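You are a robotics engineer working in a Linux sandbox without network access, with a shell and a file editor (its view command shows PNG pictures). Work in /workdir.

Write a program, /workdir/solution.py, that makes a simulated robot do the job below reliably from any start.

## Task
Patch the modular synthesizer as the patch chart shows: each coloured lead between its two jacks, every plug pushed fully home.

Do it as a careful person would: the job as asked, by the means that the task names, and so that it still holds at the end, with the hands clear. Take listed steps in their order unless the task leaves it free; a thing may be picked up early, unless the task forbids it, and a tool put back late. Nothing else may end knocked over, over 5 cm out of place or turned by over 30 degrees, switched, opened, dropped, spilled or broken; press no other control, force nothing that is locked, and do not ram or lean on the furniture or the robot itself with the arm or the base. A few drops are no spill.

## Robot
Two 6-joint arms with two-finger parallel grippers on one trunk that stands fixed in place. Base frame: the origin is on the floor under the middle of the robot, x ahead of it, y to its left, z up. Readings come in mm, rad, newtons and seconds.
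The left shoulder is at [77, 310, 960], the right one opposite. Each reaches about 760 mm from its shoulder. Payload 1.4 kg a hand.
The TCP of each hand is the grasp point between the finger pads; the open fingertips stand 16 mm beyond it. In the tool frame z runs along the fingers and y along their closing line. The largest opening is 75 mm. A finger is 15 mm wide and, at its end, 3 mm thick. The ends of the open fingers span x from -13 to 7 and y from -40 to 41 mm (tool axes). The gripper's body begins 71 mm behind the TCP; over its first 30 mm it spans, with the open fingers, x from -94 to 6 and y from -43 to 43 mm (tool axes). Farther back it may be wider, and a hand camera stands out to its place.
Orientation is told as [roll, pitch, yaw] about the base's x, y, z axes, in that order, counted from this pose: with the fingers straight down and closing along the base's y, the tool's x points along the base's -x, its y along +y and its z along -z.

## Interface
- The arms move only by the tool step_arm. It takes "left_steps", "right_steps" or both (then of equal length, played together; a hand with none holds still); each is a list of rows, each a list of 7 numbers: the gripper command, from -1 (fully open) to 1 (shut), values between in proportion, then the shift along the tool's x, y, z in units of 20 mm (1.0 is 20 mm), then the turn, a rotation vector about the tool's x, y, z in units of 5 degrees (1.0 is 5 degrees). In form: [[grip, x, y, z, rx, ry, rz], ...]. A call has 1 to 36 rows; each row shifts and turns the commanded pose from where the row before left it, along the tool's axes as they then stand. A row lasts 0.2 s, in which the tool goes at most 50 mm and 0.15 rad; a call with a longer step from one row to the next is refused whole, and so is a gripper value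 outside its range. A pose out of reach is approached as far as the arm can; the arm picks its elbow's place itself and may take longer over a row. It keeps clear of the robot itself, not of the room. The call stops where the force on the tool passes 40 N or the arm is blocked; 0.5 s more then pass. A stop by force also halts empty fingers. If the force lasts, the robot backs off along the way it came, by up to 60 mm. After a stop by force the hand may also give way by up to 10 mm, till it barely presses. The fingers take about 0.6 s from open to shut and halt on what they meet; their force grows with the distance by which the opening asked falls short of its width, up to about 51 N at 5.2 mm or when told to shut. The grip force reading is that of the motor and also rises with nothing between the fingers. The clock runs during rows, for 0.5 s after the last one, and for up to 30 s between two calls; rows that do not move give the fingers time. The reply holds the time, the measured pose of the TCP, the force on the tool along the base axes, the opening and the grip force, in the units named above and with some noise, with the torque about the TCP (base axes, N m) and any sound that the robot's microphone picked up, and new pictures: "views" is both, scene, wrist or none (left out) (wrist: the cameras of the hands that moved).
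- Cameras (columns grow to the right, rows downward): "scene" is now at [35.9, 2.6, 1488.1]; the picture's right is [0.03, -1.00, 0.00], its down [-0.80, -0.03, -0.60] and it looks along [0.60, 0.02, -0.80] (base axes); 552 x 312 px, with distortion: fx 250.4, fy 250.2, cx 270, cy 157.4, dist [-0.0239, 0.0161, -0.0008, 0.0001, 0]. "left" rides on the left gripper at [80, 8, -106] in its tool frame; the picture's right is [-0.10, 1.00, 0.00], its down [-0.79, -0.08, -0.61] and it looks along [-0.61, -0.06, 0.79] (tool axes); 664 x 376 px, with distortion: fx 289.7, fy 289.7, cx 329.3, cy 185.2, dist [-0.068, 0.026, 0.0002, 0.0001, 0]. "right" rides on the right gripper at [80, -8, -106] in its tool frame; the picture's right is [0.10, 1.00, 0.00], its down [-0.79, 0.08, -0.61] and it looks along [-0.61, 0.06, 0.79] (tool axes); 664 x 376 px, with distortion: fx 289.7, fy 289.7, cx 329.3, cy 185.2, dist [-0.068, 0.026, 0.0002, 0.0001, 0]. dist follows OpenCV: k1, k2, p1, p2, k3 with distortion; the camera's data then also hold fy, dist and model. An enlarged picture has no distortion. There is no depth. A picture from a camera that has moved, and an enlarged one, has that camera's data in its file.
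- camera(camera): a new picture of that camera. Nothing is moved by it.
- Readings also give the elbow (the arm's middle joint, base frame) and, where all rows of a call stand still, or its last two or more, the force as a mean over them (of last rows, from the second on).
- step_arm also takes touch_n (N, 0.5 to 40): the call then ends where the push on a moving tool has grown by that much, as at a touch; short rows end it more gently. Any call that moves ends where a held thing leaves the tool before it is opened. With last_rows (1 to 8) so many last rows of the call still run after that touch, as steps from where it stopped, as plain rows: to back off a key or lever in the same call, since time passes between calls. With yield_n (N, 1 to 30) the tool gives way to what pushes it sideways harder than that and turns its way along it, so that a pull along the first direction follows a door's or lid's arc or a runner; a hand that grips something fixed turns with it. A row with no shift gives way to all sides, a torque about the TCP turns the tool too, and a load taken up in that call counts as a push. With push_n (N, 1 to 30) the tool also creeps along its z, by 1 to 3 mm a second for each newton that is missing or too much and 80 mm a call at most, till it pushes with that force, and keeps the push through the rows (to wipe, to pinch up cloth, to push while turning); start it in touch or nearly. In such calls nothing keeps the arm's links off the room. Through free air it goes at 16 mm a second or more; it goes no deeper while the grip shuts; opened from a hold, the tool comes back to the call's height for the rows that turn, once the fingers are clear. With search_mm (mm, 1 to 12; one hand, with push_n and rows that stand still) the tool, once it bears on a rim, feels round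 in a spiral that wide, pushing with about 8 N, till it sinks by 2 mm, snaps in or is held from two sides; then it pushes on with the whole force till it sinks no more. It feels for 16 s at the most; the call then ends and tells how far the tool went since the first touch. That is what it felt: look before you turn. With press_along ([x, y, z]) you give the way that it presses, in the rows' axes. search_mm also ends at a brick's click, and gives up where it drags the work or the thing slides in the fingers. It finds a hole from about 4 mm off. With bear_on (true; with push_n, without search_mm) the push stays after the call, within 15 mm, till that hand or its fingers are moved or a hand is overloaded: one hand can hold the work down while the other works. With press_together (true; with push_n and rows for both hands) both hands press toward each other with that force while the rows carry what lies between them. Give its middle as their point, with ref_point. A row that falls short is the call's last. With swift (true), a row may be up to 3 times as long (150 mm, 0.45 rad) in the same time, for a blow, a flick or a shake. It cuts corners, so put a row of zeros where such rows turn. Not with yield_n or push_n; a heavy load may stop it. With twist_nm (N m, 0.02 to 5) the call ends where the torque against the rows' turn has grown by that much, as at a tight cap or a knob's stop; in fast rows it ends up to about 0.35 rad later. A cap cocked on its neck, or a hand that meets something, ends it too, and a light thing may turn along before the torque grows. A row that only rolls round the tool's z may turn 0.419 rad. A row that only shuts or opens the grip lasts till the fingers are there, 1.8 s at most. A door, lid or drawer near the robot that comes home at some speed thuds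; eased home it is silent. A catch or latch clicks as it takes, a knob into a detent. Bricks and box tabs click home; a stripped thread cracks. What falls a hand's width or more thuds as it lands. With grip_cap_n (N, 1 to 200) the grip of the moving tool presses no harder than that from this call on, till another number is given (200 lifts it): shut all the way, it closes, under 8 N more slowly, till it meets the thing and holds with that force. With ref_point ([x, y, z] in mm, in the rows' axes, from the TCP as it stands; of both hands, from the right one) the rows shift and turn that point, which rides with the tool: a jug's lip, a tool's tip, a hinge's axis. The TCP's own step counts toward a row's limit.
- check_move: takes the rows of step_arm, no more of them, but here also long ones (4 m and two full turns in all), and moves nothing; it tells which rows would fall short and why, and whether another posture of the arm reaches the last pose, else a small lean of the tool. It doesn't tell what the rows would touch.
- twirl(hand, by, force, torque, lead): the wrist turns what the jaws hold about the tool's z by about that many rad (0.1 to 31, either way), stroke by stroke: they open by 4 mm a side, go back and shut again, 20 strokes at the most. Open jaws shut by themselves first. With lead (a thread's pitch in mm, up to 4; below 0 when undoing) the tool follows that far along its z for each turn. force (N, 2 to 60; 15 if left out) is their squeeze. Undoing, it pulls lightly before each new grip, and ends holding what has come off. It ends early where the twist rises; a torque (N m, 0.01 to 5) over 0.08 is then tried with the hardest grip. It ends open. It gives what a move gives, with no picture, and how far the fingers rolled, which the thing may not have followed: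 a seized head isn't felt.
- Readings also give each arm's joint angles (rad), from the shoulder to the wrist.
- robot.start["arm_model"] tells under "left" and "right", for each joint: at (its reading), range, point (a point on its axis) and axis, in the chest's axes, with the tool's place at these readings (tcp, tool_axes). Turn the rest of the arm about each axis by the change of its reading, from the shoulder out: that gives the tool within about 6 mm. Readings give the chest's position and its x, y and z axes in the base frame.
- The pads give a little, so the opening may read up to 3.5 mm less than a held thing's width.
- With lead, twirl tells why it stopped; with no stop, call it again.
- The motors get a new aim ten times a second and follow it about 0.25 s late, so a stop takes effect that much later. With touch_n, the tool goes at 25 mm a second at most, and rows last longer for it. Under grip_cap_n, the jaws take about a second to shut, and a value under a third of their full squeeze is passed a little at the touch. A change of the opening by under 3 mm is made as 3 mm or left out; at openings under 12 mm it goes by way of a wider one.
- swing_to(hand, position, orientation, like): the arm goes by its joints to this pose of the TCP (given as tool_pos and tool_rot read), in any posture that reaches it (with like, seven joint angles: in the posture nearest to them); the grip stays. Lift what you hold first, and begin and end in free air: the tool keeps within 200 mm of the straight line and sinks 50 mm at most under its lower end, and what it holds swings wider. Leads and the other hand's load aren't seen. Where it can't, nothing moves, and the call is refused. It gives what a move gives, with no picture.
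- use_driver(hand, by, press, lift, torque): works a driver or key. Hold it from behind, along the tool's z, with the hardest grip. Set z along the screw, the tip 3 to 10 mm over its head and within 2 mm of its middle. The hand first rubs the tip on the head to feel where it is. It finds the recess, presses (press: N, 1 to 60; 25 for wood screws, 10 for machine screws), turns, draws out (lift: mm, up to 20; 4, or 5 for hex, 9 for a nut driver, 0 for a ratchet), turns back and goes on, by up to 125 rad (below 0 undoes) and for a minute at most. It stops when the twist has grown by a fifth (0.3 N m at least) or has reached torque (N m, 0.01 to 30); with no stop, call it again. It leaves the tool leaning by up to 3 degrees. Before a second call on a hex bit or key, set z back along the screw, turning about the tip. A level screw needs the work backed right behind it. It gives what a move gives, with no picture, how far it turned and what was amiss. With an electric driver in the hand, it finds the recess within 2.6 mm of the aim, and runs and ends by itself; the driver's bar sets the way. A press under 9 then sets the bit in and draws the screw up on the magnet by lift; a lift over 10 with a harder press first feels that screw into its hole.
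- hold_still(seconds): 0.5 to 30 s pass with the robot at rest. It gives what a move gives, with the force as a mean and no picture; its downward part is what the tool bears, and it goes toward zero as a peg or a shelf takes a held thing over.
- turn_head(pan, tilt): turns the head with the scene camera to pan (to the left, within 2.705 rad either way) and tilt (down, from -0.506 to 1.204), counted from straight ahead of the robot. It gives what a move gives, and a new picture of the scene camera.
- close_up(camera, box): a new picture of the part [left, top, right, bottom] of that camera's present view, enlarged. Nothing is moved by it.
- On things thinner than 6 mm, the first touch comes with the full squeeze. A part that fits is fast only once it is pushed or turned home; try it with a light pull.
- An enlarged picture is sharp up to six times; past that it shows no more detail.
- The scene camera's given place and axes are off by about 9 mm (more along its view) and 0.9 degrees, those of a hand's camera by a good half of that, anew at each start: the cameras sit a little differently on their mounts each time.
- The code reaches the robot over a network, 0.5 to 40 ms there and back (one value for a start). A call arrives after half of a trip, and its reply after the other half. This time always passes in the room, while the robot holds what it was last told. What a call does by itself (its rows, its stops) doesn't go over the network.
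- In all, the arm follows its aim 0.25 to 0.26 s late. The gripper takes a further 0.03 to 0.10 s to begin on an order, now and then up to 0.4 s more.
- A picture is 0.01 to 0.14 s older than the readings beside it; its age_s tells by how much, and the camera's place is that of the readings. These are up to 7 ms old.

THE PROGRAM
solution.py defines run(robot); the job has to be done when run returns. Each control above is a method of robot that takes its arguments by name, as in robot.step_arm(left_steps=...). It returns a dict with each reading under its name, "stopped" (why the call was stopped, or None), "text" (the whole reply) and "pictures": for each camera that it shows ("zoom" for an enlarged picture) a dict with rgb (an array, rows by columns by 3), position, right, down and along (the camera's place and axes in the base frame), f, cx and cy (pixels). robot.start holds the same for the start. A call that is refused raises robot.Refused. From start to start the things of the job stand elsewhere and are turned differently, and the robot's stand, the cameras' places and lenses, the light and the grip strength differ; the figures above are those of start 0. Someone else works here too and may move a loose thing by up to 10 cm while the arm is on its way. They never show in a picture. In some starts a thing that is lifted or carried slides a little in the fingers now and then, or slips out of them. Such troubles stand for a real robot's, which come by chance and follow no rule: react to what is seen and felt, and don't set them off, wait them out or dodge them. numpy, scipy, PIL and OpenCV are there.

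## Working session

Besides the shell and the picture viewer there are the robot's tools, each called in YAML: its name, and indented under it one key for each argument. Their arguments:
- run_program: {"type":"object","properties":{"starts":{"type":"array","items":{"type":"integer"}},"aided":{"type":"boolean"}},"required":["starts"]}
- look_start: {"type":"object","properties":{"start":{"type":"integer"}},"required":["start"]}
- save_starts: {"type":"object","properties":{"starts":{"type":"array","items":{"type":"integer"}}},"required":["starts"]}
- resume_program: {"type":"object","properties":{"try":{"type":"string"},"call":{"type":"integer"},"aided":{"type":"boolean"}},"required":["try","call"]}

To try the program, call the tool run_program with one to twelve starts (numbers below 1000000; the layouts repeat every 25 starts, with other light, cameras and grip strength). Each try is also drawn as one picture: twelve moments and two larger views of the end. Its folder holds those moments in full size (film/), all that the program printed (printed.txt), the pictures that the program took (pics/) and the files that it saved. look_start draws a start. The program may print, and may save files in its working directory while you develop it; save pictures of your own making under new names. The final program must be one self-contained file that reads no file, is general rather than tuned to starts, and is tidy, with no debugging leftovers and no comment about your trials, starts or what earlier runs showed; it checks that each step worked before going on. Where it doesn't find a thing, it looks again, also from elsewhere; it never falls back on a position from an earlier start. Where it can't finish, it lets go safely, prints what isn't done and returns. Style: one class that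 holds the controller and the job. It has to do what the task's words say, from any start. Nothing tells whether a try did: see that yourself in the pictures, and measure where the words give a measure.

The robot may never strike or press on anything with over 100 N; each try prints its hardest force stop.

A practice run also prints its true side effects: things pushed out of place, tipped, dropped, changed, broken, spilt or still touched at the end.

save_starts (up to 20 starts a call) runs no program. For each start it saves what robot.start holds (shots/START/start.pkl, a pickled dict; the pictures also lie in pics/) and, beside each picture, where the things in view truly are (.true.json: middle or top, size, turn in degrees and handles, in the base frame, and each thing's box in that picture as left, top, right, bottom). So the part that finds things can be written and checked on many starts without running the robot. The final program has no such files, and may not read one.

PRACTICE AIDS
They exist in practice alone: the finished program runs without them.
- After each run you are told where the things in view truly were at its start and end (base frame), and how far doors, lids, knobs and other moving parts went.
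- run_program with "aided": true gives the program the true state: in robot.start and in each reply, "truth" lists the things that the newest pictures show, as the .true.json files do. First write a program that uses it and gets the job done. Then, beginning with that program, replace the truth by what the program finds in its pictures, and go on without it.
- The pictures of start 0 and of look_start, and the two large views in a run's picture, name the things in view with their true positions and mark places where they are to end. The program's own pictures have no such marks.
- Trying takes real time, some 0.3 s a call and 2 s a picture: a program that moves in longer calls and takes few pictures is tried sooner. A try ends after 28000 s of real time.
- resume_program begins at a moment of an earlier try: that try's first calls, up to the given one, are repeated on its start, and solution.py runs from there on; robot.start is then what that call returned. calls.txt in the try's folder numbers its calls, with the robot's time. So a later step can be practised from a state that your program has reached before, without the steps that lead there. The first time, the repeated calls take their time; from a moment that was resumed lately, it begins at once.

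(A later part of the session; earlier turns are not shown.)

run_program:
  starts: [21,7,4,19,20,6,10,13,17,12,16,31]
  aided: true

```text
start 21: the program ran to its end; ended at 435 s after 319 calls; force stops 1, the hardest at 40 N; side effects: none; picture: runs/028_start21/film.png
truly, at the start (base frame, mm): red patch lead middle [625.0, -75.0, 752.0]; patch plug middle [710.0, -53.0, 755.0], turned -90.0 degrees; patch plug middle [710.0, -97.0, 755.0], turned -90.0 degrees; yellow patch lead middle [625.0, 15.0, 752.0]; patch plug middle [710.0, 37.0, 755.0], turned -90.0 degrees; patch plug middle [710.0, -7.0, 755.0], turned -90.0 degrees; green patch lead middle [625.0, -255.0, 752.0]; patch plug middle [710.0, -233.0, 755.0], turned -90.0 degrees; patch plug middle [710.0, -277.0, 755.0], turned -90.0 degrees; blue patch lead middle [625.0, -165.0, 752.0]; patch plug middle [710.0, -143.0, 755.0], turned -90.0 degrees; patch plug middle [710.0, -187.0, 755.0], turned -90.0 degrees; modular synthesizer middle [492.0, -120.0, 791.0], turned -90.0 degrees; synthesizer work board middle [535.0, -120.0, 744.0], turned -90.0 degrees
truly, at the end (base frame, mm): red patch lead middle [367.0, -55.0, 777.0]; patch plug middle [439.0, -136.0, 783.0], turned 90.0 degrees; patch plug middle [439.0, 28.0, 783.0], turned 93.0 degrees; yellow patch lead middle [353.0, -22.0, 780.0]; patch plug middle [439.0, -37.0, 783.0], turned 90.0 degrees; patch plug middle [438.0, -4.0, 782.0], turned 90.0 degrees; green patch lead middle [367.0, -152.0, 771.0]; patch plug middle [439.0, -104.0, 783.0], turned 91.0 degrees; patch plug middle [439.0, -202.0, 783.0], turned 89.0 degrees; blue patch lead middle [360.0, -202.0, 778.0]; patch plug middle [439.0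, -170.0, 783.0], turned 91.0 degrees; patch plug middle [438.0, -235.0, 783.0], turned 89.0 degrees; modular synthesizer middle [493.0, -120.0, 791.0], turned -90.0 degrees
1 t412]   synth by left [-1.7 -1.4  0. ] [ 0.   0.3 -0.1] pin [-13.2 118.   35. ] [-38.7 117.5  34.7] hd1 pitch-0.5 TRUE [-40. 117.  35.] hd1 tilt90 err [ 1.3  0.5 -0.3]
[302 t414]    ease l tip[-38.1 114.3  25.5] lag[-2.4  0.5  0.4] w11.2 miss[-0.7  0.1 -0. ]
[303 t414]   synth by left [ 0.   0.9 -0.4] [0.2 0.2 0.3] pin [ -7.1 113.4  29.4] [-32.6 113.6  29.3] hd-0 pitch-0.2 TRUE [-34. 113.  29.] hd0 tilt90 err [1.4 0.6 0.3]
[304 t415]    ease l tip[-33.6 116.7  25.7] lag[-1.6  0.6  0.7] w11.2 miss[-0.8 -0.2 -0.3]
[305 t415]   synth by left [ 0.2  0.8 -0.3] [0.1 0.1 0.2] pin [ -2.9 116.   29.7] [-28.4 116.1  29.6] hd-0 pitch-0.3 TRUE [-29. 116.  30.] hd0 tilt90 err [ 0.6  0.1 -0.4]
[306 t419]    stroke 13 0 True l tip[-22.7 114.8  25.5] lag[ 6.2 -2.3  0.8] w11.2[1.8, -0.5, -1.7] | r tip[21.2 44.4 72.8] lag[ 4.6  8.6 15.1] w0.0[3.3, -0.3, 2.1]
[307 t419]   synth by left [-2.1 -0.9  0. ] [-0.   0.  -0.1] pin [  9.7 115.8  30. ] [-15.8 115.8  29.4] hd0 pitch-1.3 TRUE [-17. 116.  29.] hd0 tilt91 err [ 1.2 -0.2  0.4]
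[308 t420]  -> 4.334482239875525
[309 t421]    jaws 24 l tip[-22.4 114.6  25.7] lag[ 0.3 -0.2  0.1] w24.1
[309 t421] SEAT left 1 4.334482239875525
[311 t423]   synth by left [-0.8 -0.1  1.6] [-0.   0.2  0.4] 
[312 t424]    ease l tip[-20.  116.3  42.3] lag[ 1.1 -1.   2.5] w24.1 miss[ 1.  -0.9  2.3]
[313 t425]    ease l tip[-18.2 116.6  30.4] lag[1.7 0.1 2.6] w24.1 miss[-0.7 -1.3  0.2]
[314 t426]    jaws 0 l tip[-18.9 115.5  30.9] lag[ 0.9 -1.   3. ] w11.2
    > 315 heard: snap
[315 t430]    stroke 23.0 2.3 True l tip[-14.7 115.   30.5] lag[ 1.9 -0.4 -0.4] w10.9[0.0, 0.8, 0.0] | r tip[15.8 46.9 72.7] lag[ 2.4  8.1 15.4] w0.0[-2.4, -0.5, 1.6]
[316 t431]    jaws 24 l tip[-14.8 114.9  30.1] lag[ 1.7 -0.5 -0.7] w24.1
[316 t431]  -> None
[319 t435] SURVEY True synth [0.79 0.23] -0.1 true (array([ 451., -120.]), np.float64(0.0))
    jack 0 gap 0.6 True  TRUE [-12. 148.  30.] hd3 tilt90 err [-0.1  0.5  0. ]
    jack 5 gap 0.4 True  TRUE [-12. -16.  30.] hd0 tilt90 err [ 0.1 -0.5  0. ]
    jack 1 gap 2.1 True  TRUE [-13. 116.  29.] hd0 tilt92 err [-0.6 -0.5  1. ]
    jack 2 gap -1.2 True  TRUE [-12.  83.  30.] hd0 tilt90 err [ 1.7 -0.5  0. ]
    jack 4 gap -1.2 True  TRUE [-12.  16.  30.] hd1 tilt91 err [1.7 0.5 0. ]
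    jack 7 gap -1.3 True  TRUE [-12. -82.  30.] hd-1 tilt91 err [ 1.8 -0.5  0. ]
    jack 6 gap 0.5 True  TRUE [-12. -50.  30.] hd1 tilt90 err [-0.   0.5  0. ]
    jack 8 gap -0.9 True  TRUE [ -13. -115.   30.] hd-1 tilt90 err [ 2.4 -0.5  0. ]

start 7: the program ran to its end; ended at 702 s after 591 calls; force stops 3, the hardest at 40 N; side effects: none; picture: runs/028_start7/film.png
truly, at the start (base frame, mm): red patch lead middle [625.0, -75.0, 752.0]; patch plug middle [710.0, -53.0, 755.0], turned -90.0 degrees; patch plug middle [710.0, -97.0, 755.0], turned -90.0 degrees; yellow patch lead middle [625.0, 15.0, 752.0]; patch plug middle [710.0, 37.0, 755.0], turned -90.0 degrees; patch plug middle [710.0, -7.0, 755.0], turned -90.0 degrees; green patch lead middle [625.0, -255.0, 752.0]; patch plug middle [710.0, -233.0, 755.0], turned -90.0 degrees; patch plug middle [710.0, -277.0, 755.0], turned -90.0 degrees; blue patch lead middle [625.0, -165.0, 752.0]; patch plug middle [710.0, -143.0, 755.0], turned -90.0 degrees; patch plug middle [710.0, -187.0, 755.0], turned -90.0 degrees; modular synthesizer middle [492.0, -120.0, 791.0], turned -90.0 degrees; synthesizer work board middle [535.0, -120.0, 744.0], turned -90.0 degrees
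truly, at the end (base frame, mm): red patch lead middle [346.0, 33.0, 768.0]; patch plug middle [358.0, 105.0, 752.0], turned 172.0 degrees; patch plug middle [446.0, 26.0, 783.0], turned 91.0 degrees; yellow patch lead middle [362.0, -27.0, 779.0]; patch plug middle [448.0, -40.0, 783.0], turned 92.0 degrees; patch plug middle [447.0, -7.0, 783.0], turned 92.0 degrees; green patch lead middle [378.0, -157.0, 776.0]; patch plug middle [450.0, -106.0, 783.0], turned 93.0 degrees; patch plug middle [453.0, -205.0, 783.0], turned 91.0 degrees; blue patch lead middle [375.0, -208.0, 778.0]; patch plug middle [452.0, -172.0, 783.0], turned 93.0 degrees; patch plug middle [454.0, -238.0, 783.0], turned 91.0 degrees; modular synthesizer middle [505.0, -121.0, 791.0], turned -88.0 degrees
.1  180.8    1. ] lag[-0.9  1.1 11.4] w32.4 miss[ 1.2  0.7 -7.6]
[556 t662]    jaws 0 r tip[-111.4  184.3    1.2] lag[ 1.7  4.4 11.6] w2.3
[556 t662]   spot (-105.0, np.float64(240.0))
[566 t671]    tow True r tip[-105.3  238.3   55.9] lag[-0.3 -1.8  0.9] w2.3
[568 t673]    jaws 22 r tip[-103.3  241.3   -2.2] lag[1.7 1.2 4.7] w22.3
[568 t673]  -> None
[571 t677] SURVEY True synth [ 9.33 -4.66] 2.0 true (array([ 463.03, -122.47]), np.float64(2.0))
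    jack 0 gap 0.5 True  TRUE [-11.8 149.   30. ] hd1 tilt90 err [-0.2 -0.5  0. ]
    jack 1 gap 0.6 True  TRUE [-12. 116.  30.] hd2 tilt90 err [-0.1 -0.5  0. ]
    jack 2 gap 0.4 True  TRUE [-12.1  82.9  30. ] hd2 tilt90 err [ 0.3 -0.4  0. ]
    jack 4 gap -1.3 True  TRUE [-12.4  16.9  30. ] hd3 tilt90 err [ 2.3 -0.4  0. ]
    jack 7 gap -1.1 True  TRUE [-12.9 -82.1  30. ] hd1 tilt91 err [ 2.5 -0.4  0. ]
    jack 6 gap 0.9 True  TRUE [-12.7 -49.1  30. ] hd3 tilt90 err [ 0.4 -0.4  0. ]
    jack 8 gap -0.9 True  TRUE [ -13.1 -115.1   30. ] hd1 tilt90 err [ 2.4 -0.4  0. ]
     red [-85.2 228.5  -7. ] hd82 pitch-0.0 TRUE [-90.2 225.8  -2. ] hd74 tilt67 err [ 5.   2.7 -5. ]
[571 t677] LAY_LEAD red right [-99.0, 167.0, -3.0, 90.0, 24.0] 32 77.0 0
[573 t682]   cable [333.74  49.5  786.13]
[574 t684]    ease r tip[-110.6  165.8   26.3] lag[ 1.6 -0.2  3.1] w32.3 miss[0.7 0.6 1.1]
[575 t684]    ease r tip[-108.5  167.7   11.1] lag[2.4 1.5 4.8] w32.3 miss[-1.1 -1.3 -1.7]
[576 t686]    jaws 0 r tip[-108.7  167.3    9.3] lag[2.1 1.1 3.1] w1.7
[576 t686]   spot (-115.0, np.float64(240.0))
[586 t695]    tow True r tip[-115.2  238.2   56. ] lag[-0.2 -1.8  0.9] w2.5
[588 t698]    jaws 22 r tip[-114.1  240.4   -2.1] lag[0.8 0.3 4.9] w21.5
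[588 t698]  -> None
[591 t702] SURVEY True synth [ 9.32 -4.65] 2.0 true (array([ 463.03, -122.47]), np.float64(2.0))
    jack 0 gap 0.6 True  TRUE [-11.8 149.   30. ] hd1 tilt90 err [-0.2 -0.5  0. ]
    jack 1 gap 0.6 True  TRUE [-12. 116.  30.] hd2 tilt90 err [-0.1 -0.5  0. ]
    jack 2 gap 0.4 True  TRUE [-12.1  82.9  30. ] hd2 tilt90 err [ 0.3 -0.4  0. ]
    jack 4 gap -1.3 True  TRUE [-12.4  16.9  30. ] hd3 tilt90 err [ 2.3 -0.4  0. ]
    jack 7 gap -1.2 True  TRUE [-12.9 -82.1  30. ] hd1 tilt91 err [ 2.6 -0.4  0. ]
    jack 6 gap 1.0 True  TRUE [-12.7 -49.1  30. ] hd3 tilt90 err [ 0.2 -0.4  0. ]
    jack 8 gap -1.0 True  TRUE [ -13.1 -115.1   30. ] hd1 tilt90 err [ 2.6 -0.4  0. ]
     red [-92.8 232.8  -7. ] hd76 pitch-0.0 TRUE [-97. 231.  -1.] hd82 tilt70 err [ 4.2  1.8 -6. ]
stopped early

start 4: the program ran to its end; ended at 462 s after 335 calls; force stops 0; side effects: none; picture: runs/028_start4/film.png
truly, at the start (base frame, mm): red patch lead middle [625.0, -25.0, 752.0]; patch plug middle [710.0, -3.0, 755.0], turned -90.0 degrees; patch plug middle [710.0, -47.0, 755.0], turned -90.0 degrees; yellow patch lead middle [625.0, 65.0, 752.0]; patch plug middle [710.0, 43.0, 755.0], turned -90.0 degrees; green patch lead middle [625.0, -205.0, 752.0]; patch plug middle [710.0, -183.0, 755.0], turned -90.0 degrees; patch plug middle [710.0, -227.0, 755.0], turned -90.0 degrees; blue patch lead middle [625.0, -115.0, 752.0]; patch plug middle [710.0, -93.0, 755.0], turned -90.0 degrees; patch plug middle [710.0, -137.0, 755.0], turned -90.0 degrees; modular synthesizer middle [492.0, -70.0, 791.0], turned -90.0 degrees; synthesizer work board middle [535.0, -70.0, 744.0], turned -90.0 degrees
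truly, at the end (base frame, mm): red patch lead middle [367.0, -5.0, 778.0]; patch plug middle [439.0, -86.0, 783.0], turned 86.0 degrees; patch plug middle [440.0, 78.0, 783.0], turned 95.0 degrees; yellow patch lead middle [355.0, 28.0, 779.0]; patch plug middle [439.0, 13.0, 783.0], turned 90.0 degrees; patch plug middle [440.0, 46.0, 783.0], turned 90.0 degrees; green patch lead middle [368.0, -102.0, 772.0]; patch plug middle [439.0, -54.0, 783.0], turned 91.0 degrees; patch plug middle [439.0, -152.0, 783.0], turned 89.0 degrees; blue patch lead middle [361.0, -153.0, 778.0]; patch plug middle [439.0, -120.0, 783.0], turned 91.0 degrees; patch plug middle [439.0, -185.0, 783.0], turned 89.0 degrees
 0.2 0.3]
[317 t438]   synth by left [-1.  -0.6 -0.6] [ 0.1  0.1 -0.1] pin [-15.2 118.2  33.5] [-40.7 117.9  33.4] hd1 pitch-0.1 TRUE [-41. 117.  33.] hd1 tilt91 err [0.3 0.9 0.4]
[318 t441]    ease l tip[-36.  116.4  26.4] lag[-2.3  2.5 -0. ] w11.1 miss[-0.2 -1.5  0.3]
[319 t441]   synth by left [ 0.4  1.2 -0.5] [-0.   0.   0.1] pin [ -7.7 115.5  29. ] [-33.2 115.5  29. ] hd-0 pitch-0.0 TRUE [-34. 115.  28.] hd0 tilt91 err [0.8 0.5 1. ]
[320 t442]    ease l tip[-31.5 116.   26.5] lag[-0.5  0.7  0.5] w11.1 miss[-0.3  0.6  0.1]
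[321 t442]   synth by left [ 0.8  1.1 -0.8] [-0.   0.1  0.1] pin [ -3.6 115.2  29.5] [-29.1 115.2  29.4] hd0 pitch-0.2 TRUE [-29. 115.  29.] hd0 tilt91 err [-0.1  0.2  0.4]
[322 t446]    stroke 13 0 True l tip[-20.9 115.5  27.1] lag[ 5.7 -0.   1.1] w11.1[2.3, -1.4, -0.2] | r tip[19.3 40.7 72.8] lag[ 4.2  4.8 16.3] w0.0[3.3, 1.2, 2.6]
[323 t446]   synth by left [-1.5  0.1 -0.7] [ 0.1  0.1 -0. ] pin [  9.  115.8  30.1] [-16.5 115.8  29.6] hd-0 pitch-1.1 TRUE [-17. 116.  29.] hd0 tilt92 err [ 0.5 -0.2  0.6]
[324 t447]  -> 5.004861779595606
[325 t448]    jaws 24 l tip[-20.3 116.   27.2] lag[0.6 0.4 0.1] w24.0
[325 t448] SEAT left 1 5.004861779595606
[327 t450]   synth by left [-0.4 -0.2  0.7] [ 0.  -0.1  0.1] 
[328 t451]    ease l tip[-19.5 118.1  41.7] lag[1.9 1.4 1.6] w24.0 miss[ 0.7 -2.8  1.9]
[329 t452]    ease l tip[-19.2 115.4  28.5] lag[1.1 2.  0.1] w24.0 miss[ 0.5 -0.2  1.1]
[330 t453]    jaws 0 l tip[-18.8 114.9  29.6] lag[1.4 1.5 1.1] w11.1
    > 331 heard: snap
[331 t457]    stroke 23.0 3.0 True l tip[-13.7 115.2  29.6] lag[ 2.   0.4 -0. ] w11.1[0.2, 3.2, 0.9] | r tip[16.8 43.5 72.8] lag[ 5.   8.4 16.9] w0.0[-0.6, -1.0, 2.5]
[332 t458]    jaws 24 l tip[-15.7 116.1  28.9] lag[ 0.   1.2 -0.7] w24.0
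[332 t458]  -> None
[335 t461] SURVEY True synth [1.17 0.23] -0.1 true (array([452., -70.]), np.float64(0.0))
    jack 0 gap 0.8 True  TRUE [-12. 148.  30.] hd5 tilt90 err [-0.3  0.5  0. ]
    jack 5 gap 0.5 True  TRUE [-13. -16.  30.] hd-4 tilt90 err [ 1.  -0.5  0. ]
    jack 1 gap 0.6 True  TRUE [-12. 116.  30.] hd0 tilt91 err [-0.1 -0.5  0. ]
    jack 2 gap 0.4 True  TRUE [-13.  83.  30.] hd0 tilt90 err [ 1.1 -0.5  0. ]
    jack 4 gap 0.8 True  TRUE [-13.  16.  30.] hd1 tilt91 err [0.7 0.5 0. ]
    jack 7 gap -1.1 True  TRUE [-13. -82.  30.] hd-1 tilt91 err [ 2.6 -0.5  0. ]
    jack 6 gap 0.6 True  TRUE [-13. -50.  30.] hd1 tilt90 err [0.9 0.5 0. ]
    jack 8 gap -1.3 True  TRUE [ -13. -115.   30.] hd-1 tilt90 err [ 2.8 -0.5  0. ]

start 19: the program ran to its end; ended at 440 s after 311 calls; force stops 0; side effects: none; picture: runs/028_start19/film.png
truly, at the start (base frame, mm): red patch lead middle [625.0, -25.0, 752.0]; patch plug middle [710.0, -3.0, 755.0], turned -90.0 degrees; patch plug middle [710.0, -47.0, 755.0], turned -90.0 degrees; yellow patch lead middle [625.0, 65.0, 752.0]; patch plug middle [710.0, 87.0, 755.0], turned -90.0 degrees; patch plug middle [710.0, 43.0, 755.0], turned -90.0 degrees; green patch lead middle [625.0, -205.0, 752.0]; patch plug middle [710.0, -183.0, 755.0], turned -90.0 degrees; patch plug middle [710.0, -227.0, 755.0], turned -90.0 degrees; blue patch lead middle [625.0, -115.0, 752.0]; patch plug middle [710.0, -93.0, 755.0], turned -90.0 degrees; patch plug middle [710.0, -137.0, 755.0], turned -90.0 degrees; modular synthesizer middle [492.0, -70.0, 791.0], turned -90.0 degrees; synthesizer work board middle [535.0, -70.0, 744.0], turned -90.0 degrees
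truly, at the end (base frame, mm): red patch lead middle [380.0, -5.0, 780.0]; patch plug middle [439.0, -86.0, 783.0], turned -91.0 degrees; patch plug middle [439.0, 78.0, 783.0], turned -89.0 degrees; yellow patch lead middle [353.0, 28.0, 780.0]; patch plug middle [439.0, 12.0, 783.0], turned 90.0 degrees; patch plug middle [439.0, 45.0, 783.0], turned 90.0 degrees; green patch lead middle [368.0, -103.0, 771.0]; patch plug middle [439.0, -54.0, 783.0], turned 91.0 degrees; patch plug middle [439.0, -152.0, 783.0], turned 89.0 degrees; blue patch lead middle [361.0, -154.0, 778.0]; patch plug middle [438.0, -120.0, 783.0], turned 91.0 degrees; patch plug middle [439.0, -186.0, 783.0], turned 89.0 degrees; modular synthesizer middle [493.0, -70.0, 791.0], turned -90.0 degrees
 [0.2 0.3 0.4]
[293 t417]   synth by left [-0.8 -0.6 -0.4] [-0.1  0.4 -0.3] pin [-17.5 117.9  33.2] [-43.  117.4  33.1] hd1 pitch-0.2 TRUE [-44. 116.  33.] hd1 tilt90 err [1.  1.4 0.1]
[294 t419]    ease l tip[-34.9 114.7  27.1] lag[-3.5  0.3  0.7] w11.0 miss[-1.3  0.3 -0.6]
[295 t419]   synth by left [ 1.   0.9 -0.3] [-0.1  0.3 -0.1] pin [ -7.  114.2  29.7] [-32.5 114.2  29.5] hd0 pitch-0.6 TRUE [-34. 113.  29.] hd0 tilt91 err [1.5 1.2 0.5]
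[296 t420]    ease l tip[-30.6 116.2  26.7] lag[-2.6  0.3  0.9] w11.0 miss[-0.8 -0.  -0.2]
[297 t420]   synth by left [ 1.4  0.9 -0.4] [-0.1  0.3  0. ] pin [ -2.9 115.8  29.6] [-28.4 115.8  29.3] hd0 pitch-0.6 TRUE [-29. 115.  29.] hd0 tilt91 err [0.6 0.8 0.3]
[298 t424]    stroke 13 0 True l tip[-18.8 115.2  27. ] lag[ 6.3 -1.6  1.6] w11.0[0.5, 0.6, -1.0] | r tip[18.2 41.6 71.9] lag[ 2.8  6.7 16.2] w0.0[-1.2, 0.0, 1.7]
[299 t424]   synth by left [-0.7 -0.1 -0.3] [ 0.   0.3 -0.1] pin [ 10.7 115.9  30.1] [-14.8 115.8  29.3] hd0 pitch-1.7 TRUE [-17. 115.  29.] hd0 tilt92 err [2.2 0.8 0.3]
[300 t425]  -> 3.2925383310300695
[301 t426]    jaws 24 l tip[-18.5 115.2  27.2] lag[ 0.3 -0.   0.1] w24.0
[301 t426] SEAT left 1 3.2925383310300695
[303 t428]   synth by left [0.4 0.4 0.9] [0.1 0.2 0.1] 
[304 t429]    ease l tip[-17.1 115.9  43. ] lag[ 0.2 -1.1  2.5] w24.0 miss[1.  0.1 0.9]
[305 t430]    ease l tip[-16.1 116.9  29.9] lag[-0.7 -1.4  3. ] w24.0 miss[-0.1 -1.  -0.1]
[306 t431]    jaws 0 l tip[-15.9 116.5  29.6] lag[-0.5 -1.8  2.6] w11.2
    > 307 heard: snap
[307 t435]    stroke 23.0 1.3 True l tip[-12.6 114.9  30. ] lag[ 2.  -1.4  0.4] w11.0[3.7, -0.6, -1.1] | r tip[12.4 43.4 72.1] lag[ 1.8  7.4 16.9] w0.0[-0.4, -0.5, 1.8]
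[308 t436]    jaws 24 l tip[-12.6 114.9  30. ] lag[ 2.  -1.4  0.4] w24.2
[308 t436]  -> None
[311 t439] SURVEY True synth [ 0.6  -0.28] 0.2 true (array([451., -70.]), np.float64(0.0))
    jack 0 gap 0.4 True  TRUE [-12. 148.  30.] hd1 tilt90 err [0.1 0.5 0. ]
    jack 5 gap 0.8 True  TRUE [-12. -16.  30.] hd-1 tilt89 err [-0.3 -0.5  0. ]
    jack 1 gap 1.8 True  TRUE [-12. 115.  30.] hd0 tilt91 err [-1.3  0.5  0. ]
    jack 2 gap -1.0 True  TRUE [-12.  82.  30.] hd0 tilt90 err [1.5 0.5 0. ]
    jack 4 gap 0.6 True  TRUE [-12.  16.  30.] hd1 tilt91 err [-0.1  0.5  0. ]
    jack 7 gap -1.0 True  TRUE [-12. -82.  30.] hd-1 tilt91 err [ 1.5 -0.5  0. ]
    jack 6 gap 1.1 True  TRUE [-13. -50.  30.] hd1 tilt90 err [0.4 0.5 0. ]
    jack 8 gap -0.9 True  TRUE [ -12. -116.   30.] hd-1 tilt90 err [1.4 0.5 0. ]

start 20: the program ran to its end; ended at 424 s after 315 calls; force stops 0; side effects: none; picture: runs/028_start20/film.png
truly, at the start (base frame, mm): red patch lead middle [625.0, -25.0, 752.0]; patch plug middle [710.0, -3.0, 755.0], turned -90.0 degrees; patch plug middle [710.0, -47.0, 755.0], turned -90.0 degrees; yellow patch lead middle [625.0, 65.0, 752.0]; patch plug middle [710.0, 43.0, 755.0], turned -90.0 degrees; green patch lead middle [625.0, -205.0, 752.0]; patch plug middle [710.0, -183.0, 755.0], turned -90.0 degrees; patch plug middle [710.0, -227.0, 755.0], turned -90.0 degrees; blue patch lead middle [625.0, -115.0, 752.0]; patch plug middle [710.0, -93.0, 755.0], turned -90.0 degrees; patch plug middle [710.0, -137.0, 755.0], turned -90.0 degrees; modular synthesizer middle [492.0, -70.0, 791.0], turned -90.0 degrees; synthesizer work board middle [535.0, -70.0, 744.0], turned -90.0 degrees
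truly, at the end (base frame, mm): red patch lead middle [380.0, -4.0, 780.0]; patch plug middle [439.0, -86.0, 783.0], turned -91.0 degrees; patch plug middle [439.0, 78.0, 783.0], turned -89.0 degrees; yellow patch lead middle [353.0, 28.0, 780.0]; patch plug middle [439.0, 13.0, 783.0], turned 90.0 degrees; patch plug middle [439.0, 46.0, 783.0], turned 90.0 degrees; green patch lead middle [367.0, -102.0, 771.0]; patch plug middle [439.0, -53.0, 783.0], turned 90.0 degrees; patch plug middle [438.0, -152.0, 783.0], turned 89.0 degrees; blue patch lead middle [360.0, -153.0, 779.0]; patch plug middle [438.0, -119.0, 783.0], turned 91.0 degrees; patch plug middle [438.0, -185.0, 783.0], turned 89.0 degrees
 t402]   synth by left [-1.8 -1.  -0.2] [ 0.1  0.2 -0.1] pin [-12.8 117.   32.9] [-38.3 116.4  33.2] hd1 pitch0.6 TRUE [-41. 116.  34.] hd1 tilt89 err [ 2.7  0.4 -0.8]
[298 t404]    ease l tip[-37.1 112.9  27. ] lag[-4.1 -2.2  0.2] w11.1 miss[ 0.8  0.8 -0.2]
[299 t404]   synth by left [-0.4 -0.5 -0.5] [0.1 0.1 0. ] pin [ -5.6 114.   29.7] [-31.1 113.7  30. ] hd1 pitch0.6 TRUE [-33. 113.  30.] hd1 tilt89 err [1.9 0.7 0. ]
[300 t404]    ease l tip[-32.8 115.1  27.1] lag[-2.4 -1.2  0.6] w11.1 miss[-2.2 -0.5 -0.7]
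[301 t404]   synth by left [ 0.9  0.5 -0.2] [0.  0.2 0.1] pin [ -2.4 115.3  29.7] [-27.9 114.9  29.9] hd1 pitch0.4 TRUE [-30. 115.  30.] hd1 tilt89 err [ 2.1 -0.1 -0.1]
[302 t409]    stroke 13 0 True l tip[-22.1 113.9  25.7] lag[ 5.7 -3.4 -0.5] w11.1[-2.1, 3.8, -1.8] | r tip[16.6 43.8 72.4] lag[ 1.1  8.5 16. ] w0.0[3.9, 1.6, 2.9]
[303 t409]   synth by left [-1.5 -0.9 -1. ] [ 0.1  0.4 -0. ] pin [ 10.3 115.8  29.9] [-15.2 115.2  29.3] hd1 pitch-1.2 TRUE [-18. 115.  30.] hd1 tilt91 err [ 2.8  0.2 -0.7]
[304 t409]  -> 3.7382558569999915
[305 t410]    jaws 24 l tip[-22.2 114.   26.3] lag[-0.1  0.1  0.5] w24.0
[305 t410] SEAT left 1 3.7382558569999915
[307 t412]   synth by left [-0.2  0.3  1.1] [-0.   0.   0.3] 
[308 t414]    ease l tip[-19.9 117.2  40.3] lag[-0.1 -2.3  1.7] w24.0 miss[ 2.2 -1.4  3.7]
[309 t414]    ease l tip[-18.8 118.4  28.7] lag[-2.2  0.3 -0.1] w24.0 miss[ 1.  -2.6  1.3]
[310 t415]    jaws 0 l tip[-18.1 116.3  29.8] lag[-1.5 -1.7  1. ] w11.1
    > 311 heard: snap
[311 t419]    stroke 23.0 1.7 True l tip[-13.9 114.9  29.8] lag[ 2.4 -1.2 -0.1] w11.1[3.4, -3.1, 0.4] | r tip[13.7 46.1 71.8] lag[ 4.2  8.8 15.9] w0.0[-6.2, -0.8, 4.1]
[312 t420]    jaws 24 l tip[-14.7 115.6  29.1] lag[ 1.6 -0.6 -0.7] w24.0
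[312 t420]  -> None
[315 t424] SURVEY True synth [0.35 0.39] -0.1 true (array([451., -70.]), np.float64(0.0))
    jack 0 gap 0.5 True  TRUE [-12. 148.  30.] hd1 tilt90 err [-0.   0.5  0. ]
    jack 5 gap 0.5 True  TRUE [-12. -16.  30.] hd-1 tilt89 err [ 0.  -0.5  0. ]
    jack 1 gap 1.5 True  TRUE [-12. 116.  30.] hd0 tilt91 err [-1.  -0.5  0. ]
    jack 2 gap 1.4 True  TRUE [-12.  83.  30.] hd0 tilt90 err [-0.9 -0.5  0. ]
    jack 4 gap -1.4 True  TRUE [-12.  17.  30.] hd0 tilt91 err [ 1.9 -0.5  0. ]
    jack 7 gap -1.3 True  TRUE [-13. -82.  30.] hd-1 tilt91 err [ 2.8 -0.5  0. ]
    jack 6 gap 0.6 True  TRUE [-13. -49.  30.] hd1 tilt90 err [ 0.9 -0.5  0. ]
    jack 8 gap -1.2 True  TRUE [ -13. -115.   30.] hd-1 tilt90 err [ 2.7 -0.5  0. ]

start 6: the program ran to its end; ended at 502 s after 362 calls; force stops 1, the hardest at 40 N; side effects: none; picture: runs/028_start6/film.png
truly, at the start (base frame, mm): red patch lead middle [625.0, 125.0, 752.0]; patch plug middle [710.0, 147.0, 755.0], turned -90.0 degrees; patch plug middle [710.0, 103.0, 755.0], turned -90.0 degrees; yellow patch lead middle [625.0, 215.0, 752.0]; patch plug middle [710.0, 237.0, 755.0], turned -90.0 degrees; patch plug middle [710.0, 193.0, 755.0], turned -90.0 degrees; green patch lead middle [625.0, -55.0, 752.0]; patch plug middle [710.0, -33.0, 755.0], turned -90.0 degrees; patch plug middle [710.0, -77.0, 755.0], turned -90.0 degrees; blue patch lead middle [625.0, 35.0, 752.0]; patch plug middle [710.0, 57.0, 755.0], turned -90.0 degrees; patch plug middle [710.0, 13.0, 755.0], turned -90.0 degrees; modular synthesizer middle [492.0, 80.0, 791.0], turned -90.0 degrees; synthesizer work board middle [535.0, 80.0, 744.0], turned -90.0 degrees
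truly, at the end (base frame, mm): red patch lead middle [382.0, 156.0, 779.0]; patch plug middle [453.0, 233.0, 783.0], turned 88.0 degrees; patch plug middle [446.0, 69.0, 783.0], turned 86.0 degrees; yellow patch lead middle [373.0, 160.0, 775.0]; patch plug middle [450.0, 167.0, 783.0], turned 88.0 degrees; patch plug middle [452.0, 200.0, 783.0], turned 89.0 degrees; green patch lead middle [371.0, 56.0, 779.0]; patch plug middle [447.0, 101.0, 783.0], turned 88.0 degrees; patch plug middle [442.0, 3.0, 783.0], turned 86.0 degrees; blue patch lead middle [359.0, 6.0, 773.0]; patch plug middle [444.0, 35.0, 783.0], turned -92.0 degrees; patch plug middle [441.0, -31.0, 783.0], turned -93.0 degrees; modular synthesizer middle [501.0, 82.0, 791.0], turned -93.0 degrees
 t471]    stroke 13 0 True l tip[-19.9  15.3  27.3] lag[ 5.8 -2.7  2.4] w10.9[0.3, -1.3, -2.4] | r tip[ 23.8 -54.6  71.7] lag[ 6.9 10.9 17.9] w0.0[2.0, 2.0, 3.7]
[346 t471]   synth by left [-0.7 -1.5  0.5] [-0.2  0.  -0.1] pin [ 8.2 16.9 29.9] [-17.3  16.6  29.5] hd1 pitch-0.9 TRUE [-18.9  15.8  29. ] hd-2 tilt92 err [1.7 0.7 0.5]
[347 t472]  -> 5.761701465173106
[348 t472]    jaws 24 l tip[-20.1  14.6  27. ] lag[-0.2 -0.7 -0.4] w24.1
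[348 t472] SEAT left 4 5.761701465173106
[350 t474]   synth by left [-0.3 -0.7  1.7] [ 0.1 -0.1  0.3] 
[351 t476]    ease l tip[-19.8  15.6  43.9] lag[ 0.4 -1.   3. ] w24.1 miss[0.5 0.1 0.7]
[352 t476]    ease l tip[-19.8  16.7  29.6] lag[-0.3 -0.6  1.9] w24.1 miss[ 0.6 -1.   1.1]
[353 t477]    jaws 0 l tip[-19.3  16.5  29.8] lag[ 0.2 -0.8  2.1] w10.9
[354 t481]    stroke 23.0 3.8 True l tip[-16.   17.2  29.7] lag[-0.4  0.7 -0.1] w10.9[-3.5, -1.0, 4.9] | r tip[ 19.4 -51.6  71.6] lag[ 4.6  9.6 18.9] w0.0[-1.2, -1.3, 2.2]
[355 t485]    stroke 26.0 0.5 True l tip[-15.5  16.4  29.6] lag[-0.1 -1.  -0.1] w10.9[-0.5, -0.7, 3.7] | r tip[ 16.2 -51.1  71.3] lag[ 5.9  7.6 18.4] w0.0[-5.4, -3.8, 4.4]
[356 t489]    stroke 29.0 0.1 True l tip[-15.   17.2  30.4] lag[0.3 0.6 0.7] w10.9[-2.3, -1.1, -0.9] | r tip[ 13.  -51.4  71.5] lag[ 5.6  6.7 18.7] w0.0[-7.8, -2.5, 3.2]
[357 t494]    stroke 32.0 0 True l tip[-15.   17.6  31. ] lag[0.1 0.6 0.7] w10.9[5.0, -4.5, -6.5] | r tip[ 12.1 -52.3  72.1] lag[ 7.6  6.  18.9] w0.0[1.1, 0.1, 2.8]
    > 358 heard: snap
[358 t498]    stroke 35.0 0 True l tip[-13.4  16.2  30.4] lag[ 1.6 -1.5 -0.6] w10.9[3.0, -1.4, -1.6] | r tip[  9.8 -52.7  71.6] lag[ 6.2  6.5 17.6] w0.0[-3.5, -0.7, 3.5]
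[359 t499]    jaws 24 l tip[-15.3  17.9  29.7] lag[-0.2  0.2 -1.3] w24.1
[359 t499]  -> None
[362 t502] SURVEY True synth [8.38 4.31] -2.5 true (array([459.06,  84.2 ]), np.float64(-3.0))
    jack 0 gap 0.8 True  TRUE [-13.8 148.3  30. ] hd-2 tilt90 err [1.5 0.2 0. ]
    jack 5 gap 1.1 True  TRUE [-12.2 -15.9  30. ] hd-4 tilt91 err [-0.4 -0.6  0. ]
    jack 1 gap 0.9 True  TRUE [-13.1 115.3  30. ] hd-1 tilt91 err [0.7 0.2 0. ]
    jack 2 gap 0.4 True  TRUE [-13.4  82.2  30. ] hd-2 tilt90 err [1.5 0.3 0. ]
    jack 4 gap -1.0 True  TRUE [-12.9  16.1  30. ] hd-2 tilt91 err [2.4 0.4 0. ]
    jack 7 gap 1.7 True  TRUE [-12.8 -82.   30. ] hd-4 tilt90 err [-0.4 -0.5  0. ]
    jack 6 gap 0.7 True  TRUE [-12.5 -49.9  30. ] hd-2 tilt90 err [0.3 0.4 0. ]
    jack 8 gap -1.2 True  TRUE [ -12. -116.   30.] hd-3 tilt90 err [1.7 0.5 0. ]

start 10: the program ran to its end; ended at 481 s after 372 calls; force stops 1, the hardest at 40 N; side effects: none; picture: runs/028_start10/film.png
truly, at the start (base frame, mm): red patch lead middle [625.0, 75.0, 752.0]; patch plug middle [710.0, 97.0, 755.0], turned -90.0 degrees; patch plug middle [710.0, 53.0, 755.0], turned -90.0 degrees; yellow patch lead middle [625.0, 165.0, 752.0]; patch plug middle [710.0, 187.0, 755.0], turned -90.0 degrees; patch plug middle [710.0, 143.0, 755.0], turned -90.0 degrees; green patch lead middle [625.0, -105.0, 752.0]; patch plug middle [710.0, -83.0, 755.0], turned -90.0 degrees; patch plug middle [710.0, -127.0, 755.0], turned -90.0 degrees; blue patch lead middle [625.0, -15.0, 752.0]; patch plug middle [710.0, 7.0, 755.0], turned -90.0 degrees; patch plug middle [710.0, -37.0, 755.0], turned -90.0 degrees; modular synthesizer middle [492.0, 30.0, 791.0], turned -90.0 degrees; synthesizer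 work board middle [535.0, 30.0, 744.0], turned -90.0 degrees
truly, at the end (base frame, mm): red patch lead middle [378.0, 98.0, 786.0]; patch plug middle [446.0, 180.0, 783.0], turned 90.0 degrees; patch plug middle [443.0, 15.0, 783.0], turned 89.0 degrees; yellow patch lead middle [360.0, 128.0, 774.0]; patch plug middle [444.0, 114.0, 783.0], turned 89.0 degrees; patch plug middle [445.0, 147.0, 783.0], turned 89.0 degrees; green patch lead middle [369.0, 1.0, 775.0]; patch plug middle [443.0, 48.0, 783.0], turned 90.0 degrees; patch plug middle [441.0, -51.0, 783.0], turned 88.0 degrees; blue patch lead middle [363.0, -49.0, 779.0]; patch plug middle [442.0, -18.0, 783.0], turned 90.0 degrees; patch plug middle [440.0, -84.0, 783.0], turned 88.0 degrees
[0.3 1.2 0.7] [0.  0.1 0.3] pin [ -3.7 -15.9  28. ] [-29.2 -15.7  28. ] hd-0 pitch0.1 TRUE [-29.7 -15.3  27. ] hd-2 tilt91 err [ 0.6 -0.5  1. ]
[355 t460]    ease l tip[-33.4 -14.4  25.6] lag[-1.5  3.2 -4.5] w11.0 miss[ 0.7 -0.8  1.1]
[356 t460]   synth by left [0.2 1.  0.4] [ 0.1 -0.   0.2] pin [ -4.  -15.3  28.3] [-29.5 -15.2  28.4] hd-0 pitch0.4 TRUE [-29.7 -15.3  28. ] hd-2 tilt91 err [0.2 0.  0.4]
[357 t461]    ease l tip[-32.8 -16.1  27.3] lag[-1.4  3.3 -3.9] w11.0 miss[-0.   0.7 -0.7]
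[358 t461]   synth by left [-0.5  0.3  0.4] [0.1 0.1 0.2] pin [ -2.8 -16.3  30. ] [-28.3 -16.2  30. ] hd-0 pitch0.2 TRUE [-28.7 -16.2  30. ] hd-2 tilt91 err [0.4 0.1 0. ]
[359 t465]    stroke 13 0 True l tip[-21.7 -16.6  26.9] lag[ 5.7  1.4 -1.9] w11.0[4.9, -4.6, -3.7] | r tip[ 16.  -90.3  71.8] lag[ 2.3  7.3 14.4] w0.0[2.3, 0.8, 4.5]
[360 t465]   synth by left [-0.9 -0.1  0.6] [-0.   0.2  0.1] pin [  8.6 -16.1  30.1] [-16.9 -16.2  29.6] hd0 pitch-1.1 TRUE [-17.7 -16.   29. ] hd-1 tilt92 err [ 0.9 -0.2  0.6]
[361 t466]  -> 5.382119361397017
[362 t467]    jaws 24 l tip[-21.2 -15.5  26.4] lag[ 0.5  1.  -0.5] w24.0
[362 t467] SEAT left 5 5.382119361397017
[364 t469]   synth by left [0.9 1.6 1.6] [ 0.1 -0.2  0.6] 
[365 t470]    ease l tip[-18.3 -16.5  42.2] lag[1.2 0.  0.8] w24.0 miss[1.  1.3 2.4]
[366 t471]    ease l tip[-17.9 -13.6  31.2] lag[-0.2  0.2  1.4] w24.0 miss[ 0.5 -1.4 -0.7]
[367 t472]    jaws 0 l tip[-17.5 -15.1  30.9] lag[ 0.1 -1.3  1.1] w11.0
    > 368 heard: snap
[368 t476]    stroke 23.0 3.4 True l tip[-11.6 -14.9  30.8] lag[ 2.4  0.3 -0.1] w11.0[3.7, -4.8, 0.1] | r tip[ -27.8 -101.8   45.1] lag[-37.   -4.5 -10.8] w0.0[-11.3, -4.8, 0.4]
[369 t477]    jaws 24 l tip[-12.  -15.4  30.6] lag[ 2.  -0.2 -0.4] w24.0
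[369 t477]  -> None
[372 t481] SURVEY True synth [4.92 1.35] -1.1 true (array([455.01,  31.73]), np.float64(-1.0))
    jack 0 gap 0.5 True  TRUE [-11.6 148.1  30. ] hd0 tilt90 err [-0.4  0.4  0. ]
    jack 5 gap 0.6 True  TRUE [-11.7 -16.9  30. ] hd-1 tilt91 err [-0.4  0.4  0. ]
    jack 1 gap 0.8 True  TRUE [-12.  115.1  30. ] hd-1 tilt91 err [-0.2  0.4  0. ]
    jack 2 gap -0.8 True  TRUE [-12.4  82.1  30. ] hd-1 tilt90 err [1.7 0.4 0. ]
    jack 4 gap 0.7 True  TRUE [-12.3  16.1  30. ] hd0 tilt90 err [0.1 0.4 0. ]
    jack 7 gap 0.9 True  TRUE [-12.6 -83.   30. ] hd-2 tilt91 err [0.2 0.5 0. ]
    jack 6 gap 0.6 True  TRUE [-12.1 -50.   30. ] hd0 tilt90 err [0.  0.5 0. ]
    jack 8 gap 0.9 True  TRUE [ -13. -116.   30.] hd-2 tilt91 err [0.5 0.5 0. ]

start 13: the program ran to its end; ended at 442 s after 337 calls; force stops 0; side effects: none; picture: runs/028_start13/film.png
truly, at the start (base frame, mm): red patch lead middle [625.0, 75.0, 752.0]; patch plug middle [710.0, 97.0, 755.0], turned -90.0 degrees; patch plug middle [710.0, 53.0, 755.0], turned -90.0 degrees; yellow patch lead middle [625.0, 165.0, 752.0]; patch plug middle [710.0, 187.0, 755.0], turned -90.0 degrees; patch plug middle [710.0, 143.0, 755.0], turned -90.0 degrees; green patch lead middle [625.0, -105.0, 752.0]; patch plug middle [710.0, -83.0, 755.0], turned -90.0 degrees; patch plug middle [710.0, -127.0, 755.0], turned -90.0 degrees; blue patch lead middle [625.0, -15.0, 752.0]; patch plug middle [710.0, 7.0, 755.0], turned -90.0 degrees; patch plug middle [710.0, -37.0, 755.0], turned -90.0 degrees; modular synthesizer middle [492.0, 30.0, 791.0], turned -90.0 degrees; synthesizer work board middle [535.0, 30.0, 744.0], turned -90.0 degrees
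truly, at the end (base frame, mm): red patch lead middle [372.0, 96.0, 786.0]; patch plug middle [439.0, 178.0, 783.0], turned 91.0 degrees; patch plug middle [439.0, 14.0, 783.0], turned 89.0 degrees; yellow patch lead middle [355.0, 126.0, 774.0]; patch plug middle [439.0, 113.0, 783.0], turned 90.0 degrees; patch plug middle [439.0, 146.0, 783.0], turned 90.0 degrees; green patch lead middle [366.0, -1.0, 775.0]; patch plug middle [439.0, 46.0, 783.0], turned 91.0 degrees; patch plug middle [439.0, -52.0, 783.0], turned 89.0 degrees; blue patch lead middle [361.0, -52.0, 778.0]; patch plug middle [439.0, -19.0, 783.0], turned 90.0 degrees; patch plug middle [439.0, -85.0, 783.0], turned 89.0 degrees
ynth by right [ 0.3 -1.7  0.3] [-0.1 -0.1 -0.2] pin [ -8.9 -49.2  27.7] [-34.4 -49.3  27.7] hd0 pitch0.1 TRUE [-36. -49.  28.] hd1 tilt90 err [ 1.6 -0.3 -0.3]
[320 t421]    ease r tip[-31.8 -51.8  28.7] lag[-0.8 -2.8  1.2] w10.9 miss[-0.6  0.2 -1. ]
[321 t421]   synth by right [ 0.3 -1.6  0.3] [-0.  -0.  -0.2] pin [ -2.9 -49.6  30.4] [-28.4 -49.7  30.3] hd0 pitch-0.1 TRUE [-30. -49.  30.] hd0 tilt90 err [ 1.6 -0.7  0.3]
[322 t422]    ease r tip[-31.9 -49.5  27.4] lag[-1.5 -1.7  0.9] w10.9 miss[ 0.1 -2.   0.1]
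[323 t422]   synth by right [-0.8  0.1  0.4] [-0.1 -0.  -0.1] pin [ -2.  -48.9  28.9] [-27.5 -49.   28.9] hd0 pitch-0.0 TRUE [-29. -49.  29.] hd0 tilt90 err [ 1.5  0.  -0.1]
[324 t426]    stroke 13 0 True r tip[-19.5 -49.6  27.6] lag[ 8.1 -0.8  1.2] w10.9[2.0, -0.3, -0.2] | l tip[16.1 20.6 71.7] lag[ 2.7 -9.6 14.8] w0.0[-0.3, 0.3, 2.1]
[325 t426]   synth by right [-1.8  0.2  0.3] [-0.1  0.4  0.1] pin [ 10.9 -49.6  30. ] [-14.6 -49.3  29.1] hd-1 pitch-2.0 TRUE [-16. -49.  29.] hd0 tilt92 err [ 1.4 -0.3  0.1]
[326 t427]  -> 3.116432785545726
[327 t428]    jaws 24 r tip[-18.5 -50.3  28. ] lag[ 1.  -0.7  0.4] w23.9
[327 t428] SEAT right 6 3.116432785545726
[329 t430]   synth by right [ 0.2 -0.6  2. ] [ 0.1 -0.1 -0.2] 
[330 t431]    ease r tip[-15.3 -51.9  42.9] lag[ 1.4 -0.3  1.7] w23.9 miss[-0.7  1.8  2.1]
[331 t432]    ease r tip[-16.5 -50.5  30.8] lag[ 0.9 -0.9  1.6] w23.9 miss[0.4 0.4 0.2]
[332 t433]    jaws 0 r tip[-15.6 -50.9  30.8] lag[ 1.8 -1.3  1.6] w10.9
    > 333 heard: snap
[333 t437]    stroke 23.0 1.1 True r tip[-11.8 -50.6  31.4] lag[2.6 0.1 0.5] w10.9[3.6, 2.8, -2.8] | l tip[11.  20.5 71.9] lag[ 2.3 -5.7 15.9] w0.0[-6.2, 1.9, 4.0]
[334 t438]    jaws 24 r tip[-12.9 -53.4  30.1] lag[ 1.6 -2.4 -0.7] w23.9
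[334 t438]  -> None
[337 t442] SURVEY True synth [0.91 0.32] -0.0 true (array([451.,  30.]), np.float64(0.0))
    jack 0 gap 1.0 True  TRUE [-12. 148.  30.] hd1 tilt90 err [-0.5  0.5  0. ]
    jack 5 gap 0.5 True  TRUE [-12. -16.  30.] hd-1 tilt90 err [ 0.  -0.5  0. ]
    jack 1 gap 0.9 True  TRUE [-12. 116.  30.] hd0 tilt91 err [-0.4 -0.5  0. ]
    jack 2 gap -0.9 True  TRUE [-12.  83.  30.] hd0 tilt90 err [ 1.4 -0.5  0. ]
    jack 4 gap 0.5 True  TRUE [-12.  16.  30.] hd1 tilt90 err [-0.   0.5  0. ]
    jack 7 gap -1.3 True  TRUE [-12. -82.  30.] hd-1 tilt91 err [ 1.8 -0.5  0. ]
    jack 6 gap 0.7 True  TRUE [-12. -49.  30.] hd0 tilt91 err [-0.2 -0.5  0. ]
    jack 8 gap -1.2 True  TRUE [ -12. -115.   30.] hd-1 tilt90 err [ 1.7 -0.5  0. ]

start 17: the program ran to its end; ended at 466 s after 352 calls; force stops 0; side effects: none; picture: runs/028_start17/film.png
truly, at the start (base frame, mm): red patch lead middle [625.0, 75.0, 752.0]; patch plug middle [710.0, 97.0, 755.0], turned -90.0 degrees; patch plug middle [710.0, 53.0, 755.0], turned -90.0 degrees; yellow patch lead middle [625.0, 165.0, 752.0]; patch plug middle [710.0, 187.0, 755.0], turned -90.0 degrees; patch plug middle [710.0, 143.0, 755.0], turned -90.0 degrees; green patch lead middle [625.0, -105.0, 752.0]; patch plug middle [710.0, -83.0, 755.0], turned -90.0 degrees; patch plug middle [710.0, -127.0, 755.0], turned -90.0 degrees; blue patch lead middle [625.0, -15.0, 752.0]; patch plug middle [710.0, 7.0, 755.0], turned -90.0 degrees; patch plug middle [710.0, -37.0, 755.0], turned -90.0 degrees; modular synthesizer middle [492.0, 30.0, 791.0], turned -90.0 degrees; synthesizer work board middle [535.0, 30.0, 744.0], turned -90.0 degrees
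truly, at the end (base frame, mm): red patch lead middle [372.0, 96.0, 786.0]; patch plug middle [438.0, 178.0, 783.0], turned 91.0 degrees; patch plug middle [439.0, 14.0, 783.0], turned 89.0 degrees; yellow patch lead middle [355.0, 125.0, 774.0]; patch plug middle [439.0, 112.0, 783.0], turned 90.0 degrees; patch plug middle [439.0, 145.0, 783.0], turned 90.0 degrees; green patch lead middle [366.0, -2.0, 776.0]; patch plug middle [439.0, 46.0, 783.0], turned 91.0 degrees; patch plug middle [439.0, -52.0, 783.0], turned 89.0 degrees; blue patch lead middle [361.0, -53.0, 778.0]; patch plug middle [439.0, -20.0, 783.0], turned 90.0 degrees; patch plug middle [439.0, -86.0, 783.0], turned 89.0 degrees
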